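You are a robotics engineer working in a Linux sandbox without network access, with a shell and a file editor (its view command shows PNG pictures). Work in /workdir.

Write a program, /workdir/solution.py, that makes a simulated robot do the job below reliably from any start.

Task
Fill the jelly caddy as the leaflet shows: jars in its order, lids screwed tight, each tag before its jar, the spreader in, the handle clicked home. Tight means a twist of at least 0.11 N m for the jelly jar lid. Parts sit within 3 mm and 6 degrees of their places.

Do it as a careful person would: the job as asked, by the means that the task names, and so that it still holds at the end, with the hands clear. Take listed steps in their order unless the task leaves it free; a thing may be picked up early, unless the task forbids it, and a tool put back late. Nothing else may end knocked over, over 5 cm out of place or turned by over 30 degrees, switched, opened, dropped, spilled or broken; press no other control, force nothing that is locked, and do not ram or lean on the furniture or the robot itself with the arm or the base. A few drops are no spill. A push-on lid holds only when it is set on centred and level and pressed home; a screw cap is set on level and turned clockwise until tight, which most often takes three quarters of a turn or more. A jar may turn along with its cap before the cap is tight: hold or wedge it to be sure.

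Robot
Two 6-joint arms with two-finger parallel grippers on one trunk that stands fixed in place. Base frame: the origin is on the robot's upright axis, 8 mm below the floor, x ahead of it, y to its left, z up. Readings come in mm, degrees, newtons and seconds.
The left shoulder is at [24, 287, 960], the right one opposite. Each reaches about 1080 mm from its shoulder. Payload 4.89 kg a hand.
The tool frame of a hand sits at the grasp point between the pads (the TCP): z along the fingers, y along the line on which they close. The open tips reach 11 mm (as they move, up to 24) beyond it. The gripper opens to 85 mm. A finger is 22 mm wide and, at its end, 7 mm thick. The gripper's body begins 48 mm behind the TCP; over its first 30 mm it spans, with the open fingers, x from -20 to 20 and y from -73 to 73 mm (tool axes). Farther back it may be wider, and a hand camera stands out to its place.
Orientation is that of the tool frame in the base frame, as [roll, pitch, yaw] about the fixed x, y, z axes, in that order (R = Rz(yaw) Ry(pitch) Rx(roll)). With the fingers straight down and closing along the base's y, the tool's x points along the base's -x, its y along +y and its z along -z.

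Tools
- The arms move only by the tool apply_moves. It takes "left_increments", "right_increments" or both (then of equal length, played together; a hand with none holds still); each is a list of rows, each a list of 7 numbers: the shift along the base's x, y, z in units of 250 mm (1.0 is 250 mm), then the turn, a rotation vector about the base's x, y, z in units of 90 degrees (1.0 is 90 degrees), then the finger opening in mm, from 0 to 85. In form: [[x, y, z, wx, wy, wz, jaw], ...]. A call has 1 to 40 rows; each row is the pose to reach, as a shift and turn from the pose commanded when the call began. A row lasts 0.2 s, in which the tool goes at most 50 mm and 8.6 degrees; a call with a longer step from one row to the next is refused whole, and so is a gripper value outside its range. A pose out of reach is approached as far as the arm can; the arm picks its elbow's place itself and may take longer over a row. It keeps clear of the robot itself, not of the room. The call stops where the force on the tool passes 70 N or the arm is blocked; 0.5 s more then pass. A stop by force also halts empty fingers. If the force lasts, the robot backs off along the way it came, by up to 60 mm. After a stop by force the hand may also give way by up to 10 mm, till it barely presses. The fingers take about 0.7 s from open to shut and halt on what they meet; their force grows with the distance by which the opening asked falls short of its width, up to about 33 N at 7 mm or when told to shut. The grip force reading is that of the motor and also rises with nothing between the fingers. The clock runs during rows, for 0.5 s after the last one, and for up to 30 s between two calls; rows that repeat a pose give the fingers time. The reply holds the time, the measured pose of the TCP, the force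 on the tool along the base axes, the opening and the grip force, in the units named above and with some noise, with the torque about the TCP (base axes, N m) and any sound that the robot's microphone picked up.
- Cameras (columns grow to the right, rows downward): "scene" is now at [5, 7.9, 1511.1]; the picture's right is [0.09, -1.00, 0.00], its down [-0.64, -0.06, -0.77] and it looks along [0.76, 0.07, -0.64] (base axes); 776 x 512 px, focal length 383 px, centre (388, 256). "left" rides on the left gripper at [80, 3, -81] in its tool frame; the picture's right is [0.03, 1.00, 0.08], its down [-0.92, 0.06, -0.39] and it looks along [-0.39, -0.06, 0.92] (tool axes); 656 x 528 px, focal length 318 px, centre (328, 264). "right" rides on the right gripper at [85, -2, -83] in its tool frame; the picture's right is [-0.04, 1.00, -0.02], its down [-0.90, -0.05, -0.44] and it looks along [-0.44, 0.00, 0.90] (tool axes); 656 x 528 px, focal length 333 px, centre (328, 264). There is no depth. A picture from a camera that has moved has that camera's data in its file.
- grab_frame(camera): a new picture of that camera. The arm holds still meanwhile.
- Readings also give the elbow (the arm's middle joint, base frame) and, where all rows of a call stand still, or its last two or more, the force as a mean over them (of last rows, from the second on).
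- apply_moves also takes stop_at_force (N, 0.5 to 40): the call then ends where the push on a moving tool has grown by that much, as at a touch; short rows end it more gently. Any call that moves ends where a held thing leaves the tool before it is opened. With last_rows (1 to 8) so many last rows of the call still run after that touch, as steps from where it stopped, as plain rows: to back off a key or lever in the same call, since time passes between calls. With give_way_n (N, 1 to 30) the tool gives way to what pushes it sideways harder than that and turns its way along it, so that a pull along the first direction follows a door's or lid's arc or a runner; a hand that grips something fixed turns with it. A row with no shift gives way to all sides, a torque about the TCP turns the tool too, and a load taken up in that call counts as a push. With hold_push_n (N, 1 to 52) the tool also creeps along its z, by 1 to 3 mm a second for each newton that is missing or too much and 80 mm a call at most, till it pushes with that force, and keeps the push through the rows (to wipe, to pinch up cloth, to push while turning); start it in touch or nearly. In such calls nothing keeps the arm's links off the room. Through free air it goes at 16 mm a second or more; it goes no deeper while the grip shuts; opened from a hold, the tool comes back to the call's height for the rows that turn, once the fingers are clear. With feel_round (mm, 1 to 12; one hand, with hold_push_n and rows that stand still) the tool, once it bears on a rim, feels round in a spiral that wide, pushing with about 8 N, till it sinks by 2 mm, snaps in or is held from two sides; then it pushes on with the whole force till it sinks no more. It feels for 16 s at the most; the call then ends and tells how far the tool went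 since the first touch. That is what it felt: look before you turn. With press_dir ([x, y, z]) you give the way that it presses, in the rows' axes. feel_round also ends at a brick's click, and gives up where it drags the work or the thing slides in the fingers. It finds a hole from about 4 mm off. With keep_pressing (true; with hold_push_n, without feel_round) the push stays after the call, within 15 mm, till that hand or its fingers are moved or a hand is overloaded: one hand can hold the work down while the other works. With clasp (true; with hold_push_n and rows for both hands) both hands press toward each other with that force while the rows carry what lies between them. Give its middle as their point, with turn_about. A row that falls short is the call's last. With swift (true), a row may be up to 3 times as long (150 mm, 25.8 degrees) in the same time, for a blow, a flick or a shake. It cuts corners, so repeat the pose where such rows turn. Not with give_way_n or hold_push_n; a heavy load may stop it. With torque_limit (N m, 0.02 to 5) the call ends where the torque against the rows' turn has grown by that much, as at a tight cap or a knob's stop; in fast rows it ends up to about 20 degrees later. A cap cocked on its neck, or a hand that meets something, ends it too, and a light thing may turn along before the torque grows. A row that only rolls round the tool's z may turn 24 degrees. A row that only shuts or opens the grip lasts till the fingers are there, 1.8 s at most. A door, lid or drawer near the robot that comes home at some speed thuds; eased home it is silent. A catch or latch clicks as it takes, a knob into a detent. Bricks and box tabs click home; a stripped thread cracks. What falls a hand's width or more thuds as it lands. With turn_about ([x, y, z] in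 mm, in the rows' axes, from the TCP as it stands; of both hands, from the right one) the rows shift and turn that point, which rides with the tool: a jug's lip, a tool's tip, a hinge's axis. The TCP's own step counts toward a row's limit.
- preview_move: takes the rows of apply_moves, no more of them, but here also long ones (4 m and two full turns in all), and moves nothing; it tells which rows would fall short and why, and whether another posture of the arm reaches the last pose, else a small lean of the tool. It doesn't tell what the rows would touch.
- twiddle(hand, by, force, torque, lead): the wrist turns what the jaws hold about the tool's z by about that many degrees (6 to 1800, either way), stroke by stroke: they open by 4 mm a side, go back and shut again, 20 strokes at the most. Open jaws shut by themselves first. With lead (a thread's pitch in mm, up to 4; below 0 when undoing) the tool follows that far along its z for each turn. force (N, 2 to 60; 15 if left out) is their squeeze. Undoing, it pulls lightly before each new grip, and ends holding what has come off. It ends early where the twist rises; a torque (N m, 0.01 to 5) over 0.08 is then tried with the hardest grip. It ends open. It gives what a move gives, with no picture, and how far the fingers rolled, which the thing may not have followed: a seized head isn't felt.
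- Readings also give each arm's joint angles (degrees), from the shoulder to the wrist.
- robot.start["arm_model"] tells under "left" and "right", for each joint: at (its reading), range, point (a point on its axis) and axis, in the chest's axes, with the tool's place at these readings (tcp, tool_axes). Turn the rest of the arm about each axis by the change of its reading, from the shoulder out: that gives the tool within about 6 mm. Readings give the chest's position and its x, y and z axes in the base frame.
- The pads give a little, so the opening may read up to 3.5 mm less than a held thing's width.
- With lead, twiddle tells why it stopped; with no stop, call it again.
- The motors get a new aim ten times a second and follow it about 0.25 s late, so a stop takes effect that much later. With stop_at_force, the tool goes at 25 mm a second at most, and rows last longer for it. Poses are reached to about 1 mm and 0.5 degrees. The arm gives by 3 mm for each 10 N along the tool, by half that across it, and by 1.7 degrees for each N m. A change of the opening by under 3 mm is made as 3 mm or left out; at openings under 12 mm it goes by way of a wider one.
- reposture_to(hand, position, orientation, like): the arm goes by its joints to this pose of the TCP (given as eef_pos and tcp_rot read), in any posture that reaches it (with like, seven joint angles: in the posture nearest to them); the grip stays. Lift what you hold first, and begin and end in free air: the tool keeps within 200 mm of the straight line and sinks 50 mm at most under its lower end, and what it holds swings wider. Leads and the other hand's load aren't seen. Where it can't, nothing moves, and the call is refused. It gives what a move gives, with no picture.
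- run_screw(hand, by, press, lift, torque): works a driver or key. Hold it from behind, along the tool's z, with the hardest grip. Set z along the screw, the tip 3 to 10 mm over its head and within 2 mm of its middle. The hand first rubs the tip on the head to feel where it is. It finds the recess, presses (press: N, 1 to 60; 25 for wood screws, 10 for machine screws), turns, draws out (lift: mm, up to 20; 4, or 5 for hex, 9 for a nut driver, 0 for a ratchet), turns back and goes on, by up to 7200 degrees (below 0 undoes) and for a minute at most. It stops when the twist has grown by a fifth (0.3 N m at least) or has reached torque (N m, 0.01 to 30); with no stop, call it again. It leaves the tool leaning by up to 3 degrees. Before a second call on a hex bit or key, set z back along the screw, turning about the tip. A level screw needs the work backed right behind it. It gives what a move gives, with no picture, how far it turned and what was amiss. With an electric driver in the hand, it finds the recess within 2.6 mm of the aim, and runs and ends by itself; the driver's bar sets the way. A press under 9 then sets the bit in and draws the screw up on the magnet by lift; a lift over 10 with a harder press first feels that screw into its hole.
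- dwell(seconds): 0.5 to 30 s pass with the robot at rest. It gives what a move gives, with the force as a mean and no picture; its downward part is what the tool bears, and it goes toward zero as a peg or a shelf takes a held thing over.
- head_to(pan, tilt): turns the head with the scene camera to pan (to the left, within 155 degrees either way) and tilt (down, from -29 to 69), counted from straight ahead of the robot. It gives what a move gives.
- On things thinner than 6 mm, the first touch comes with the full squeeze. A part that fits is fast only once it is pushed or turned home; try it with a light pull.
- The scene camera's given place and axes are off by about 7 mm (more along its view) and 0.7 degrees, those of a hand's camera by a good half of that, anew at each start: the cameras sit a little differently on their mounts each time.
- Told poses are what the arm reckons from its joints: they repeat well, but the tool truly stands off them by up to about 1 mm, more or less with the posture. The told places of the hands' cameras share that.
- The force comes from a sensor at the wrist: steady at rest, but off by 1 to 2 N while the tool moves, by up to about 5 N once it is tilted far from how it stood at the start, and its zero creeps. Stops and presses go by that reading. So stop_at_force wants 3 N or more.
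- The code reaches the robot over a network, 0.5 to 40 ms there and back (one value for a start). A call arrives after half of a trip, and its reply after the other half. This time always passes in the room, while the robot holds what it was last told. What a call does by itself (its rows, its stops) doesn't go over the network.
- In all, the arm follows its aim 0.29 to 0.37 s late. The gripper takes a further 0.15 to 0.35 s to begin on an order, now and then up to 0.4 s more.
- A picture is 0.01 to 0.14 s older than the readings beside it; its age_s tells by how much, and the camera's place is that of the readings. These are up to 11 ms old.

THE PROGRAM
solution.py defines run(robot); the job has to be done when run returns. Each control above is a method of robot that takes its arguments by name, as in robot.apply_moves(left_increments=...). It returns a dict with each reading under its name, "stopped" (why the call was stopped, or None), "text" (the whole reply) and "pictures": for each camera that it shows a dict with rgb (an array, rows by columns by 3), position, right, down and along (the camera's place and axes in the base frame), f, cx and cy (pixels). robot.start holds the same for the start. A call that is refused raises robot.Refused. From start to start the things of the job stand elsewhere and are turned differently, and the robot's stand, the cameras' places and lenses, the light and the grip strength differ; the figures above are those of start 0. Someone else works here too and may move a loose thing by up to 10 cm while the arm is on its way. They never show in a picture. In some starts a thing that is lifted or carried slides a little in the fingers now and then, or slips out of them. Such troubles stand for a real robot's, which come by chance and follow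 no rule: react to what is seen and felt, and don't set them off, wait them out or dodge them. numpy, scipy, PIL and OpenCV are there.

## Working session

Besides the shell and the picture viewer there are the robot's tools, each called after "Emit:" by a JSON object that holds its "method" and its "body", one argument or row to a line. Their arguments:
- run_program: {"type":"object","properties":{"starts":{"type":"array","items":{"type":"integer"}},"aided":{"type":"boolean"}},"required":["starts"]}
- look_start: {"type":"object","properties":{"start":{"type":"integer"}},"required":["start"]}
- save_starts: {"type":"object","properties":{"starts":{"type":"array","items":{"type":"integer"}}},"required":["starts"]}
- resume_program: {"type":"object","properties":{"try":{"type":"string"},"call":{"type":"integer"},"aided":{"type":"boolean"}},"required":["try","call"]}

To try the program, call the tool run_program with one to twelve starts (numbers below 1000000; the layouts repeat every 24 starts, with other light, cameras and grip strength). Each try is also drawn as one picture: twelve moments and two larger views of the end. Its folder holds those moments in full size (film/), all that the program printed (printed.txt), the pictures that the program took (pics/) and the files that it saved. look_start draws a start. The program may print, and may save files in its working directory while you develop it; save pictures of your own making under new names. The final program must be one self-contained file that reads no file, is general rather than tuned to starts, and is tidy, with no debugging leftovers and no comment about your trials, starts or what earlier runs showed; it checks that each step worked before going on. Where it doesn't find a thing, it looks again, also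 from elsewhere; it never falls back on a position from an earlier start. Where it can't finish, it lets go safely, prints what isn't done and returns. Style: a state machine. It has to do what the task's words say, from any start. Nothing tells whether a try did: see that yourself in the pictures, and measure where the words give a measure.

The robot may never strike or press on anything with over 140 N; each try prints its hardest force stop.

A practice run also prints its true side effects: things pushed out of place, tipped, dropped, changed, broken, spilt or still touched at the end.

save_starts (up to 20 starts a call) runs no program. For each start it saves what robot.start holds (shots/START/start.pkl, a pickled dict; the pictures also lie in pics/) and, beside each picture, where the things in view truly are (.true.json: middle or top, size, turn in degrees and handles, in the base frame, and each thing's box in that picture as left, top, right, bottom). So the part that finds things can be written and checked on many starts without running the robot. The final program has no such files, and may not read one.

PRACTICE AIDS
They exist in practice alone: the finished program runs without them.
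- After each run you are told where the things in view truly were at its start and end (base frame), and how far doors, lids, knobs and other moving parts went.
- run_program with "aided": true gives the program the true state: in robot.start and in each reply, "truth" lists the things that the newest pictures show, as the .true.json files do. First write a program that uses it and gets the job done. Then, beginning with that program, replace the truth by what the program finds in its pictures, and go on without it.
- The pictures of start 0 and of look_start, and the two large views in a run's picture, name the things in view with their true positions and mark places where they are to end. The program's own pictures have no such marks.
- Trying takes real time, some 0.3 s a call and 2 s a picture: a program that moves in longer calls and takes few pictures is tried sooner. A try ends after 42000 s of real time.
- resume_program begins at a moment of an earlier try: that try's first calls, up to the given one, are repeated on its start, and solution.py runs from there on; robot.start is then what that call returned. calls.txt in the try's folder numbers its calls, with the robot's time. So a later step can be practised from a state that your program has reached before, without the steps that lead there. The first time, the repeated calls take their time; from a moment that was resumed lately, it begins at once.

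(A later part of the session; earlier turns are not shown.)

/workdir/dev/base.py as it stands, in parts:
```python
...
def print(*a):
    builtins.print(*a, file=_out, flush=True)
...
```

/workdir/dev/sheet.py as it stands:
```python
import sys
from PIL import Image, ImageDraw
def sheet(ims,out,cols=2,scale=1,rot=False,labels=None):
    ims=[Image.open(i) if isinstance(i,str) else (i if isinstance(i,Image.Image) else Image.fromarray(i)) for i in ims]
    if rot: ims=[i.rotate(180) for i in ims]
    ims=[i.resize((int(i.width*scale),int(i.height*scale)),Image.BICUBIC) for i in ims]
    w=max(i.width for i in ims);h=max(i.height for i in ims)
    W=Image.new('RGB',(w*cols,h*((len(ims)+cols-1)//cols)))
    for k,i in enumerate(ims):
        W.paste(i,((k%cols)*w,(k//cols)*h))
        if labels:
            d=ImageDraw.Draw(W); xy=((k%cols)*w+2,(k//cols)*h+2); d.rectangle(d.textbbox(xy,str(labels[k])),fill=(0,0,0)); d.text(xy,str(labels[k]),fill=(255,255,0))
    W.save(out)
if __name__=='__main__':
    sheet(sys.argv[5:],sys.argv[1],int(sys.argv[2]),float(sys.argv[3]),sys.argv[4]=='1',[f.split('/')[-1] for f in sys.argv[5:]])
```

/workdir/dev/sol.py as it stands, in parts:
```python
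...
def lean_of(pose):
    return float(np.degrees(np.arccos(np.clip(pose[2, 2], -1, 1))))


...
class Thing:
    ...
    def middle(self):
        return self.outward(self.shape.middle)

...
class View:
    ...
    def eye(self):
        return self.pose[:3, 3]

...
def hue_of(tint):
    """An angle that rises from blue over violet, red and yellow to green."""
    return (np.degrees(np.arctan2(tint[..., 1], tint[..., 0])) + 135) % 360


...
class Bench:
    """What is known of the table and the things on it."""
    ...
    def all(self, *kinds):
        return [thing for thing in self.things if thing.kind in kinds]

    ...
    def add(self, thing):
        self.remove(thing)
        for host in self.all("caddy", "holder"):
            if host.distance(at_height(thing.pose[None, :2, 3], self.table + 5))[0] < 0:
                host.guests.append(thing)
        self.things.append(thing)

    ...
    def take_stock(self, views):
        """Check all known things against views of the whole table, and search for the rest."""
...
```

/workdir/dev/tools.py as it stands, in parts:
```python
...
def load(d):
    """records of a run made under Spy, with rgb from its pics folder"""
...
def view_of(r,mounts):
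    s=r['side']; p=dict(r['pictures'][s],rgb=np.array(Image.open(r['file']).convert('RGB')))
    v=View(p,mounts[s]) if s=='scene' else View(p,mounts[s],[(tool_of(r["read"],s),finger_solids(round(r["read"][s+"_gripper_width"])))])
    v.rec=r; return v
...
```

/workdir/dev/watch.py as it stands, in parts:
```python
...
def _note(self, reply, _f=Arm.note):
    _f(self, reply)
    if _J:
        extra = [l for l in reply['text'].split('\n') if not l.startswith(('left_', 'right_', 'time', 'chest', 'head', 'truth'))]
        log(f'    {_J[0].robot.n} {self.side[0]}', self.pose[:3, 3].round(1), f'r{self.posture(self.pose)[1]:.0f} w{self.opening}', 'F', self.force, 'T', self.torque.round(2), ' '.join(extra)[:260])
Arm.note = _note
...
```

Emit:
{"method": "run_program", "body": {
  "starts": [0,8],
  "aided": true
}}

```text
start 0: the program ran to its end; ended at 1683 s after 735 calls; force stops 0; side effects: none; picture: runs/009_start0/film.png
truly, at the start (base frame, mm): jelly caddy middle [821.0, 6.0, 744.0], turned -91.0 degrees; grape jelly jar middle [709.0, 123.0, 763.0], turned 5.0 degrees; grape tag middle [738.0, -280.0, 756.0], turned -79.0 degrees; cherry jelly jar middle [666.0, 62.0, 763.0], turned -179.0 degrees; cherry tag middle [685.0, -233.0, 756.0], turned -79.0 degrees; peach jelly jar middle [859.0, 255.0, 763.0], turned -69.0 degrees; peach tag middle [727.0, -224.0, 756.0], turned -79.0 degrees; lemon jelly jar middle [826.0, 487.0, 763.0], turned -63.0 degrees; lemon tag middle [696.0, -288.0, 756.0], turned 101.0 degrees; mint tag middle [707.0, -343.0, 756.0], turned -79.0 degrees; wooden spreader middle [748.0, -335.0, 782.0], turned 101.0 degrees; jelly jar lid middle [838.0, -236.0, 739.0], turned 167.0 degrees; jelly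 jar lid middle [679.0, -125.0, 739.0], turned -109.0 degrees; jelly jar lid middle [849.0, -429.0, 739.0], turned -15.0 degrees; jelly jar lid middle [746.0, 441.0, 739.0], turned 54.0 degrees; jelly jar lid middle [977.0, 319.0, 739.0], turned 37.0 degrees
truly, at the end (base frame, mm): jelly caddy middle [823.0, 7.0, 744.0], turned -92.0 degrees; grape jelly jar middle [829.0, 135.0, 771.0], turned 30.0 degrees; grape tag middle [788.0, 136.0, 758.0], turned 88.0 degrees; cherry jelly jar middle [827.0, 71.0, 771.0], turned -29.0 degrees; cherry tag middle [787.0, 72.0, 758.0], turned 88.0 degrees; peach jelly jar middle [825.0, 7.0, 771.0], turned 151.0 degrees; peach tag middle [785.0, 8.0, 758.0], turned 88.0 degrees; lemon jelly jar middle [824.0, -57.0, 771.0], turned -151.0 degrees; lemon tag middle [783.0, -55.0, 758.0], turned -92.0 degrees; mint jelly jar middle [822.0, -121.0, 771.0], turned 91.0 degrees; mint tag middle [781.0, -119.0, 758.0], turned -92.0 degrees; wooden spreader middle [859.0, -90.0, 784.0], turned -92.0 degrees; jelly jar lid middle [822.0, -121.0, 798.0], turned -136.0 degrees; jelly jar lid middle [824.0, -57.0, 798.0], turned -134.0 degrees; jelly jar lid middle [825.0, 7.0, 798.0], turned 39.0 degrees; jelly jar lid middle [829.0, 135.0, 798.0], turned 89.0 degrees
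The leaflet shows: grape, cherry, peach, lemon, mint
GRASP: the fingers missed the grape jar
SURVEY: not all found: jar
SURVEY: not all found: jar
SURVEY: not all found: jar
SURVEY: not all found: jar
SURVEY: not all found: jar
SURVEY: not all found: jar
SURVEY: not all found: jar
The caddy is filled.

start 8: the program ran to its end; ended at 821 s after 421 calls; force stops 0; side effects: none; picture: runs/009_start8/film.png
truly, at the start (base frame, mm): jelly caddy middle [768.0, 23.0, 737.0], turned 95.0 degrees; grape jelly jar middle [746.0, 286.0, 757.0], turned -176.0 degrees; grape tag middle [726.0, -246.0, 749.0], turned -82.0 degrees; cherry jelly jar middle [835.0, 439.0, 757.0], turned -147.0 degrees; cherry tag middle [734.0, -302.0, 749.0], turned 98.0 degrees; peach jelly jar middle [725.0, 539.0, 757.0], turned -130.0 degrees; peach tag middle [767.0, -240.0, 749.0], turned 98.0 degrees; lemon jelly jar middle [651.0, 353.0, 757.0], turned 19.0 degrees; lemon tag middle [776.0, -296.0, 749.0], turned 98.0 degrees; mint jelly jar middle [605.0, 179.0, 757.0], turned 22.0 degrees; mint tag middle [742.0, -357.0, 749.0], turned -82.0 degrees; wooden spreader middle [784.0, -351.0, 776.0], turned 98.0 degrees; jelly jar lid middle [857.0, -245.0, 733.0], turned 63.0 degrees; jelly jar lid middle [648.0, -51.0, 733.0], turned 143.0 degrees; jelly jar lid middle [971.0, -117.0, 733.0], turned -14.0 degrees; jelly jar lid middle [855.0, 305.0, 733.0], turned 141.0 degrees
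truly, at the end (base frame, mm): jelly caddy middle [768.0, 23.0, 737.0], turned 95.0 degrees; grape jelly jar middle [746.0, 286.0, 757.0], turned -176.0 degrees; grape tag middle [690.0, -171.0, 748.0], turned -6.0 degrees; cherry jelly jar middle [835.0, 439.0, 757.0], turned -147.0 degrees; cherry tag middle [733.0, -302.0, 749.0], turned 99.0 degrees; peach jelly jar middle [725.0, 539.0, 757.0], turned -130.0 degrees; peach tag middle [766.0, -240.0, 749.0], turned 99.0 degrees; lemon jelly jar middle [651.0, 353.0, 757.0], turned 19.0 degrees; lemon tag middle [775.0, -296.0, 749.0], turned 99.0 degrees; mint jelly jar middle [605.0, 179.0, 757.0], turned 22.0 degrees; mint tag middle [742.0, -357.0, 749.0], turned -81.0 degrees; wooden spreader middle [783.0, -351.0, 776.0], turned 99.0 degrees; jelly jar lid middle [857.0, -245.0, 733.0], turned 63.0 degrees; jelly jar lid middle [648.0, -51.0, 733.0], turned 143.0 degrees; jelly jar lid middle [971.0, -117.0, 733.0], turned -14.0 degrees; jelly jar lid middle [855.0, 305.0, 733.0], turned 141.0 degrees
The leaflet shows: grape, cherry, peach, lemon, mint
CARRY: the right arm did not arrive: stopped in row 16 (right hand): the held thing left the tool; the commanded pose is now the measured one
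SURVEY: not all found: tag
SURVEY: not all found: tag
SURVEY: not all found: tag
SURVEY: not all found: tag
SURVEY: not all found: tag
SURVEY: not all found: tag
SURVEY: not all found: tag
SURVEY: not all found: tag
SURVEY: not all found: tag
SURVEY: not all found: tag
SURVEY: not all found: tag
SURVEY: not all found: tag
SURVEY: not all found: tag
SURVEY: not all found: tag
Not done: the grape tag, the cherry tag, the peach tag, the lemon tag, the mint tag, the grape jar, the cherry jar, the peach jar, the lemon jar, the mint jar, the grape lid, the cherry lid, the peach lid, the lemon lid, the mint lid, the spreader, the handle
```

View /workdir/runs/009_start0/film.png

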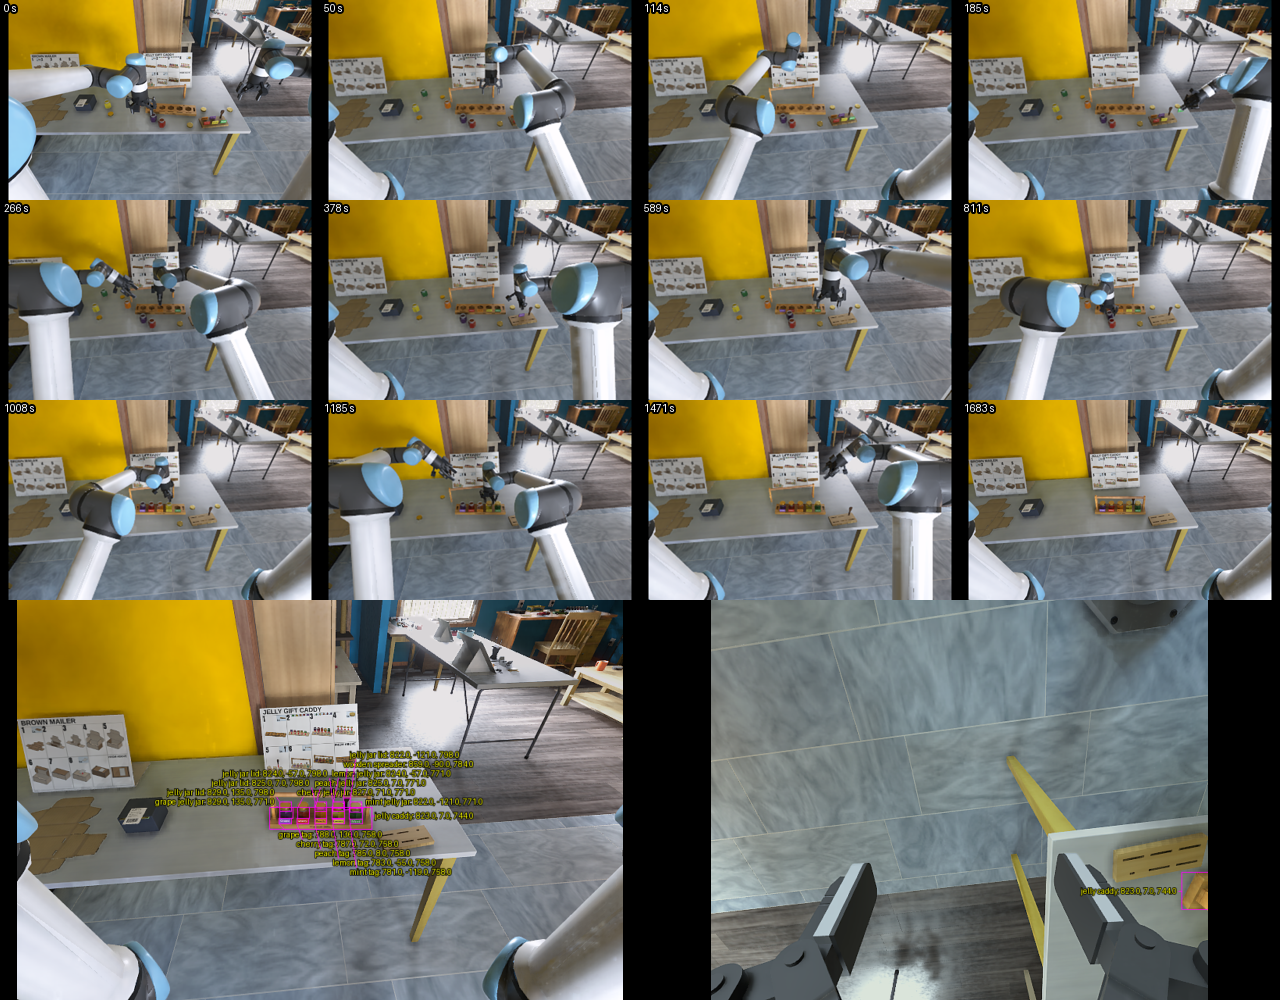

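```bash
cd /workdir/runs/009_start0; grep -E '^==|=> in|END' out.txt | cut -c1-100 | paste - - | sed 's/  */ /g'; grep -A9 -m1 SCREW out.txt | cut -c1-300;  tail -42 out.txt | grep -B14 -A9 PRESS | cut -c1-260; grep -B10 -A8 PRESS out.txt | cut -c1-220; du -sh .; df -h /workdir | tail -1
```

```text
== 60 the mint tag [ 706. -343. 756.] right tilt 50 w5 cost 10.9 -> the mint tag [ 780. -121. 741.	 => in caddy [0.28 0.49 0.93] lean 0.1 offers 0
== 78 the peach tag [ 726. -225. 756.] right tilt 0 w5 cost 2.9 -> the peach tag [784. 7. 741.] 1	 => in caddy [0.22 0.15 0.25] lean 0.1 offers 1
== 105 the lemon tag [ 695. -288. 756.] right tilt 0 w5 cost 2.9 -> the lemon tag [782. -57. 741.] 	 => in caddy [0.02 0.64 0.72] lean 0.2 offers 0
== 124 the cherry tag [ 684. -233. 756.] right tilt 0 w5 cost 3.1 -> the cherry tag [785. 71. 741.	 => in caddy [ 0.81 -0.65 1.07] lean 0.2 offers 0
== 143 the grape tag [ 737. -280. 756.] right tilt 10 w5 cost 4.2 -> the grape tag [787. 135. 741.]	 => in caddy [ 0.49 -0.26 0.96] lean 0.1 offers 1
== 170 the grape jar [709. 123. 764.] left tilt 0 w43 cost 1.7 -> the grape jar [826. 134. 741.] 2s	== 379 the grape jar [738. 81. 764.] left tilt 0 w43 cost 7.1 -> the grape jar [826. 134. 741.] 2s
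 => in caddy [ 0.34 -0.52 -0.38] lean 0.2 offers 0	== 397 the cherry jar [666. 62. 764.] left tilt 10 w43 cost 3.3 -> the cherry jar [825. 70. 741.] 
 => in caddy [0.67 0.15 0.96] lean 0.3 offers 1	== 424 the peach jar [859. 255. 764.] left tilt 10 w43 cost 3.4 -> the peach jar [824. 7. 741.] 2s
 => in caddy [ 0.03 0.34 -0.28] lean 0.2 offers 0	== 443 the lemon jar [825. 487. 764.] left tilt 10 w43 cost 3.5 -> the lemon jar [823. -57. 741.] 3s
 => in caddy [-0.51 -1.44 -0.82] lean 0.3 offers 0	== 462 the mint jar [1007. 474. 764.] left tilt 20 w43 cost 4.3 -> the mint jar [ 822. -121. 741.
 => in caddy [-0.83 0.97 -1.46] lean 0.1 offers 0	== 481 the lid [ 838. -236. 739.] right tilt 0 w40 cost 2.5 -> the mint lid [ 821. -121. 797.] 4s
 => in caddy [ 0.46 -0.3 -3.86] lean 0.8 offers 0	== 506 the lid [ 679. -125. 739.] right tilt 0 w40 cost 2.6 -> the lemon lid [822. -57. 797.] 7s
 => in caddy [-0.83 -0.59 -2.32] lean 0.4 offers 0	== 531 the lid [746. 441. 739.] left tilt 0 w40 cost 2.4 -> the grape lid [826. 135. 797.] 3s
 => in caddy [ 0.39 0.01 -4.19] lean 0.6 offers 0	== 556 the lid [ 848. -429. 739.] right tilt 0 w40 cost 2.6 -> the peach lid [823. 7. 797.] 4s
 => in caddy [ 0.19 -0.04 -3.8 ] lean 0.4 offers 0	== 581 the lid [977. 319. 739.] left tilt 10 w40 cost 4.3 -> stopover [674. 1. 733.] 15s
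 => in caddy [ 73.88 -152.53 -65.59] lean 0.4 offers 0	== 596 the lid [674. 2. 738.] left tilt 0 w40 cost 2.7 -> the cherry lid [825. 71. 797.] 4s
 => in caddy [-0.6 -0.69 -2.58] lean 0.7 offers 0	== 620 the spreader [ 748. -335. 782.] right tilt 0 w6 cost 2.5 -> the spreader [859. -90. 741.] 1s
 => in caddy [-0.15 0.05 0.69] lean 0.2 offers 5	== 679 the handle [957. 69. 797.] left tilt 22 w17 cost 2.8 -> the handle [821. 7. 741.] 1s
 => in caddy [-3. -0.86 3.82] lean 0.6 offers 0	== 698 the handle [821. 9. 808.] right tilt 10 w17 cost 2.4 -> the handle [822. 7. 741.] 3s
 => in caddy [-1.33 0.36 5.29] lean 0.6 offers 0	END 735 troubles 8 cpu 176
  SCREW @497 t=1100
    498 r [ 819.7 -120.8  819.2] r163 w40.9 F [-0.3  0.   6.4] T [-0.15 -0.1   0.03] right joints allow a turn about the tool's z of: [10.0, -330.0]
    499 r [ 819.6 -120.9  819.2] r163 w48.7 F [-1.2  1.   0.7] T [-0.14 -0.19  0.  ] right joints allow a turn about the tool's z of: [10.0, -330.0]
    500 r [ 819.8 -120.7  816.7] r-131 w48.7 F [-0.7  1.4  0.1] T [-0.21 -0.12 -0.01] right joints allow a turn about the tool's z of: [300.0, -40.0]
    501 r [ 819.8 -120.9  819.3] r-168 w48.7 F [-0.8  1.5 -0.1] T [-0.21 -0.14 -0.02] right joints allow a turn about the tool's z of: [340.0, 0.0]
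    502 r [ 819.8 -120.9  819.4] r-168 w40.9 F [-0.9  1.3  0. ] T [-0.2  -0.13 -0.02] right joints allow a turn about the tool's z of: [340.0, 0.0]
    503 r [ 820.4 -120.5  817.7] r-15 w40.9 F [-1.9  1.7  0.3] T [-0.2  -0.18 -0.18] right joints allow a turn about the tool's z of: [190.0, -160.0] stopped in row 17 (right hand): the torque grew by the amount asked; the commanded pose is now the measured one
  LET_GO @503 t=1123
    504 r [ 820.4 -120.5  817.8] r-16 w48.7 F [-1.3  0.9  0.3] T [-0.13 -0.21 -0.01] right joints allow a turn about the tool's z of: [190.0, -160.0]
    505 r [ 818.7 -121.6  883. ] r-16 w48.7 F [-1.4  0.5  0.1] T [-0.08 -0.22 -0.03] right joints allow a turn about the tool's z of: [190.0, -160.0]
123M	.
/dev/vda        252G  2.1G   80G   3% /
```

```bash
cd /workdir; sed -i "s/'chest', 'head', 'truth'))\]/'chest', 'head', 'truth')) and 'joints allow' not in l]/; s/' '.join(extra)\[:260\]/' '.join(extra).replace('; the commanded pose is now the measured one', '')[:200]/" dev/watch.py
cat > dev/lg.sh <<'E'
sed -E 's/(left|right) joints allow[^]]*\]//g; s/; the commanded pose is now the measured one//; s/ \((left|right) hand\)//; s/  +/ /g; s/\[ /[/g; s/ \]/]/g' /workdir/runs/$1/out.txt
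E
bash dev/lg.sh 009_start0 | awk '/SCREW/{p=1} /LET_GO/{p=0} p' | grep -v w48 | cut -c1-150 | tail -22;  bash dev/lg.sh 009_start0 | awk '/== 620/{p=1} /== 698/{p=0} p' | grep -E 'fit|stopp|INSERT|@69|^ 69' | cut -c1-150; bash dev/lg.sh 009_start0 | grep -A14 '== 170'| cut -c1-150; bash dev/lg.sh 009_start8 | grep -A22 -m1 '== '| cut -c1-190
```

```text
 SCREW @497 t=1100
 498 r [819.7 -120.8 819.2] r163 w40.9 F [-0.3 0. 6.4] T [-0.15 -0.1 0.03] 
 502 r [819.8 -120.9 819.4] r-168 w40.9 F [-0.9 1.3 0.] T [-0.2 -0.13 -0.02] 
 503 r [820.4 -120.5 817.7] r-15 w40.9 F [-1.9 1.7 0.3] T [-0.2 -0.18 -0.18] stopped in row 17: the torque grew by the amount asked
 SCREW @522 t=1172
 523 r [820.8 -55.4 819.7] r159 w40.9 F [-3.3 2. 6.8] T [0.03 0.16 0.02] 
 527 r [820.6 -55. 819.6] r-168 w40.9 F [-0.7 0. 0.2] T [0.01 -0.12 -0.02] 
 528 r [821.3 -55.6 817.9] r56 w40.9 F [-1.4 1.1 1.1] T [-0.28 -0.16 -0.21] stopped in row 24: the torque grew by the amount asked
 SCREW @547 t=1246
 548 l [827.1 133.9 819.6] r160 w40.9 F [1.3 -0.9 4.6] T [-0.03 -0.1 0.03] 
 552 l [826.9 134.1 819.6] r-168 w40.9 F [0. -0.2 -0.3] T [0.02 -0.01 0.01] 
 553 l [826.7 133.8 818.2] r-30 w40.9 F [-0.2 0.2 -0.1] T [-0.02 -0.11 -0.01] stopped in row 15: the torque grew by the amount asked
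 SCREW @572 t=1323
 573 r [823.9 6.8 818.8] r162 w40.9 F [-1.7 0.5 5.1] T [0. -0.09 0.03] 
 577 r [823.6 6.4 819.5] r-168 w40.9 F [-1.2 1. 0.3] T [-0.12 -0.16 -0.02] 
 578 r [824.5 6.8 817.7] r-4 w40.9 F [-0.9 1.1 0.7] T [-0.09 -0.13 -0.05] stopped in row 18: the torque grew by the amount asked
 SCREW @611 t=1440
 612 l [826.2 70.8 818.5] r166 w40.9 F [0.1 1.7 6.9] T [0.21 0.06 0.03] 
 616 l [826.4 70.7 819.] r-168 w40.3 F [0.1 -0.3 -0.7] T [0.08 0. -0.01] 
 617 l [826.2 70.5 816.9] r16 w40.3 F [2. -0.6 -1.] T [-0.02 -0.08 -0.2] stopped in row 20: the torque grew by the amount asked
 SCREW @704 t=1627
 705 r [819.3 9.6 869.6] r-67 w16.5 F [-0.3 0. -0.1] T [-0.11 -0.25 -0.16] stopped in row 2: the torque grew by the amount asked
 fit the spreader n=1 0.78 [-0.7 -0.71 0. -0. -0. -0.43]
 fit the caddy n=1 0.82 [-0.36 0.15 0.47 -0. -0. -0.05]
 fit the caddy n=1 0.84 [0.51 -0.2 -0.04 0. -0. -0.05]
 fit the spreader n=2 0.87 [3.06 0.39 -0.34 0.28 -2.41 -0.14]
 INSERT @632 t=1504
 636 r [858.9 -91.3 847.1] r-76 w5.5 F [-0.4 1.2 0.2] T [-0.14 -0.11 0.] stopped in row 8: the force on the tool changed by as much as was asked; the 
 fit the caddy n=1 0.86 [0.16 0.16 0.54 -0. -0. 0.02]
 fit the caddy n=1 0.86 [0.05 -0.28 -0.5 0. 0. -0.08]
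 fit the spreader n=2 0.88 [1.39 0.03 -0.45 0.08 -1.65 0.24]
 INSERT @640 t=1514
 644 r [859. -91.4 846.7] r-76 w5.5 F [-0.8 0. 1.1] T [0.03 -0.17 0.] stopped in row 10: the force on the tool changed by as much as was asked; the co
 fit the caddy n=1 0.83 [0.27 -0.2 0.32 -0. -0. -0.01]
 fit the caddy n=1 0.87 [-0.12 -0.08 -0.32 -0. 0. -0.09]
 fit the spreader n=2 0.87 [-1.58 -0.18 1.92 0.02 3.32 -0.05]
 INSERT @648 t=1523
 652 r [859.7 -87.7 847.1] r-75 w5.5 F [-0.1 0.5 -0.1] T [-0.05 -0.08 0.01] stopped in row 8: the force on the tool changed by as much as was asked; t
 fit the caddy n=1 0.81 [-0.55 0.1 0.33 -0. -0. 0.]
 fit the caddy n=1 0.86 [0.3 -0.18 -0.28 0. 0. -0.1]
 fit the spreader n=2 0.86 [0.83 -0.22 -2.27 -0.08 -2.83 0.13]
 INSERT @656 t=1532
 660 r [859.6 -90.8 847.] r-76 w5.5 F [-1.5 0. 1.] T [0.01 -0.23 -0.01] stopped in row 11: the force on the tool changed by as much as was asked; the 
 fit the caddy n=1 0.86 [0.21 -0.23 0.44 -0. -0. 0.01]
 fit the caddy n=1 0.86 [0.03 0.05 -0.41 -0. 0. -0.11]
 fit the spreader n=2 0.88 [-1.58 -0.18 1.85 -0.08 2.89 0.13]
 INSERT @664 t=1542
 668 r [858. -88.2 847.3] r-75 w5.5 F [0. 0. 0.4] T [0.01 -0.06 -0.01] stopped in row 9: the force on the tool changed by as much as was asked; the co
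 fit the caddy n=1 0.82 [-0.08 0.05 0.47 -0. -0. -0.02]
 fit the caddy n=1 0.87 [0.28 0.02 -0.51 0. 0. -0.1]
 fit the spreader n=2 0.86 [-1.45 0.03 0.43 0.05 1.94 0.03]
 INSERT @672 t=1551
 fit the spreader n=1 0.69 [-0.3 0.51 -0.25 0.04 -0.03 0.09]
 fit the handle n=1 0.84 [0.25 -0.32 -0. -0. 0. -0.07]
 fit the caddy n=1 0.86 [0. 0.32 -0. -0. 0. -0.05]
 690 r [704.7 -106.1 943.2] r-29 w85.3 F [-1.9 0.3 -0.5] T [0.05 -0.26 -0.16] 
 fit the caddy n=1 0.90 [0.36 0.1 -0.26 -0. -0. 0.05]
 fit the handle n=2 0.82 [0.34 -1.3 0.5 -0.33 -0.12 -0.25]
 INSERT @691 t=1596
 692 l [817.8 9.3 886.5] r74 w16.5 F [-0.1 -0.2 -1.5] T [0.01 -0.06 0.] 
 693 l [818. 9.4 882.7] r74 w16.5 F [0. -0.8 -1.2] T [0.1 -0.03 0.05] 
 694 l [816.8 8.7 879.9] r74 w16.5 F [-0.1 -0.1 -1.4] T [-0.01 -0.05 -0.01] 
 695 l [818.3 9.1 865.7] r74 w16.5 F [-0.3 -0.3 0.1] T [0.03 -0.06 0.01] stopped in row 20: the force on the tool changed by as much as was asked; the
 LET_GO @695 t=1604
 696 l [818.3 9.1 865.7] r74 w25.2 F [0. -0.3 -1.2] T [0.02 -0.06 0.01] 
 697 l [798. 21.2 926.2] r74 w25.2 F [-0.1 -0.5 -1.2] T [0.04 -0.09 -0.01] 
 fit the handle n=1 0.85 [3.26 1.4 3.15 -0.03 -0.63 0.17]
 CHOOSE @698 t=1608
== 170 the grape jar [709. 123. 764.] left tilt 0 w43 cost 1.7 -> the grape jar [826. 134. 741.] 2s
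 APPROACH @170 t=424
 171 r [429.7 -699.2 1080.3] r-54 w12.8 F [0.3 0.6 -0.5] T [-0.1 0.04 0.] 
 172 l [708.2 123.5 851.9] r71 w56.3 F [0.3 0. -0.3] T [-0.01 0.03 0.01] 
 fit the grape jar n=1 0.70 [0.72 0.16 -0. -0. 0. 0.]
 GRASP @173 t=436
 174 l [709.2 123.9 791.7] r71 w56.3 F [0.8 0.3 -0.4] T [-0.03 0.09 0.02] 
 175 l [709.2 123.5 786.9] r71 w56.3 F [0.1 -0.4 -0.4] T [0.07 0. 0.01] 
 176 l [709.2 123.5 787.] r71 w0.0 F [0.2 -0.7 -0.5] T [0.11 0.01 0.01] 
!! TROUBLE grasp 176 Trouble('the fingers missed the grape jar')
 RECOVER @176 t=443
 177 l [709.2 123.5 786.9] r71 w8.1 F [0.1 -0.7 -0.4] T [0.1 0.01 0.02] 
 178 l [709.5 123.6 851.6] r71 w8.1 F [0.7 0.4 -0.7] T [-0.06 0.1 0.] 
 SURVEY @178 t=446
 179 l [430. 700.1 1080.2] r54 w8.1 F [0.4 0.1 -1.] T [-0.03 0.03 0.] 
== 60 the grape tag [726. -246. 750.] right tilt 0 w5 cost 3.0 -> the grape tag [817. -101. 735.] 1s
 APPROACH @60 t=151
 61 r [727. -246. 843.] r85 w17.2 F [0.9 0.6 0.3] T [-0.08 0.15 0.] 
 fit the grape tag n=1 0.84 [0.34 0.27 -0.01 0. 0. 0.02]
 GRASP @62 t=178
 63 r [726.3 -245.8 782.5] r85 w17.2 F [0.2 0.4 0.3] T [-0.06 0.04 0.01] 
 64 r [725.1 -245.6 778.2] r85 w17.2 F [0.1 -0.1 0.7] T [0. 0.02 0.01] 
 65 r [725.2 -245.6 778.3] r85 w4.8 F [0.4 -0.1 0.8] T [0. 0.06 0.] 
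 CARRY @65 t=184
 66 r [726.6 -245.6 870.5] r85 w4.8 F [0.5 0.4 -0.4] T [-0.07 0.09 0.02] 
 67 r [775.6 -168.5 872.4] r-5 w0.0 F [0.5 -0.2 0.] T [0.02 0.08 0.01] heard: thud stopped in row 16: the held thing left the tool
!! TROUBLE carry 67 Trouble('the right arm did not arrive: stopped in row 16: the held thing left the tool')
 RECOVER @67 t=191
 68 r [775.4 -168.4 872.5] r-5 w8.1 F [0.1 -0.6 0.3] T [0.08 0.02 0.01] 
 69 r [775.7 -168.4 937.2] r-5 w8.1 F [0.1 -0.2 -0.5] T [0.04 0.04 0.01] 
 SURVEY @69 t=194
 70 r [429.6 -699.6 1079.4] r-54 w8.1 F [0.1 0.7 0.1] T [-0.1 0.03 0.] 
 71 r [505.6 -84.7 1001.6] r22 w85.1 F [0.8 -0.3 0.5] T [0.05 0.11 0.] 
 73 r [726.5 -85.2 1001.] r16 w85.1 F [1.2 0.1 0.5] T [-0.01 0.18 -0.01] 
 75 r [786.3 -85.1 1001.4] r16 w85.1 F [-0.1 -0.5 -1.] T [0.06 -0.07 0.02] 
 77 r [806.1 -405. 1001.2] r-9 w85.1 F [0.2 0.5 -1.] T [-0.05 -0.01 -0.02] 
 79 r [725.7 -405.6 1002.3] r-9 w85.1 F [0.8 0.2 0.7] T [-0.02 0.12 0.02] 
 81 r [505.5 -404.7 1001.2] r-15 w85.1 F [1.1 -0.7 0.] T [0.11 0.16 0.01] 
```

```bash
cd /workdir; cat >> dev/tools.py <<'E'
def bench_at(run,n):
    d=pickle.load(open(f'/workdir/runs/{run}/bench{n}.pkl','rb')); T=[Thing(*t) for t in d['things']]
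    B=Bench([t for t in T if t.kind=='caddy'][0],[t for t in T if t.kind=='leaflet'][0]); B.table=d['table']; B.clutter=d['clutter']; B.ground=d['ground']
    for t in sorted(T,key=lambda t:t.kind!='holder'):
        if t.kind not in('caddy','leaflet'): B.add(t)
    st,R=load(run); M=dict(d['mounts'],scene=np.eye(4))
    return B,[view_of(r,M) for r in [r for r in R if r['n']<=n and r['tag']=='survey'][-12:]],st,R,M
def spy_fit(kind,least=.3):
    f0=sol.fit; t0=sol.tint_of
    def f1(t,*a,**k):
        r=f0(t,*a,**k)
        if t.kind==kind and r>least: print('  ',t.kind,t.middle.round(),round(lean_of(t.pose)),round(r,2))
        return r
    def t1(t,*a):
        r=t0(t,*a)
        if t.kind==kind: print('    tint',t.middle.round(),hue_of(r).round(),np.linalg.norm(r).round(2))
        return r
    sol.fit=f1; sol.tint_of=t1
E
ls runs/009_start0/bench*; cat > dev/t14.py <<'E'
from tools import *
B,V,*_=bench_at('009_start0',204); spy_fit('jar',.2); print([(str(t),hue_of(t.tint).round()) for t in B.all('jar')]); B.take_stock(V)
E
python3 dev/t14.py; python3 dev/sheet.py v/a.png 1 1 0 runs/009_start0/f0632* runs/009_start0/f0409*
```

```text
runs/009_start0/bench176.pkl
runs/009_start0/bench204.pkl
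runs/009_start0/bench229.pkl
runs/009_start0/bench254.pkl
runs/009_start0/bench279.pkl
runs/009_start0/bench304.pkl
runs/009_start0/bench329.pkl
runs/009_start0/bench354.pkl
runs/009_start0/bench379.pkl
runs/009_start0/bench60.pkl
runs/009_start0/bench734.pkl
[('the mint jar', np.float64(301.0)), ('the lemon jar', np.float64(220.0)), ('the cherry jar', np.float64(180.0)), ('the peach jar', np.float64(204.0))]
   jar [1007.  474.  764.] 0 0.69
   jar [825. 487. 764.] 0 0.72
   jar [666.  62. 764.] 0 0.73
   jar [859. 255. 764.] 0 0.64
   jar [828. 136. 772.] 3 0.22
   jar [823. -58. 772.] 1 0.21
   jar [ 824. -119.  772.] 1 0.23
   jar [ 823. -119.  772.] 2 0.24
   jar [828. 136. 772.] 7 0.26
   jar [823. -57. 772.] 1 0.22
   jar [739.  81. 764.] 0 0.8
   jar [766. 620. 764.] 0 0.21
   jar [739.  81. 764.] 0 0.8
    tint [739.  81. 764.] 137.0 0.15
```

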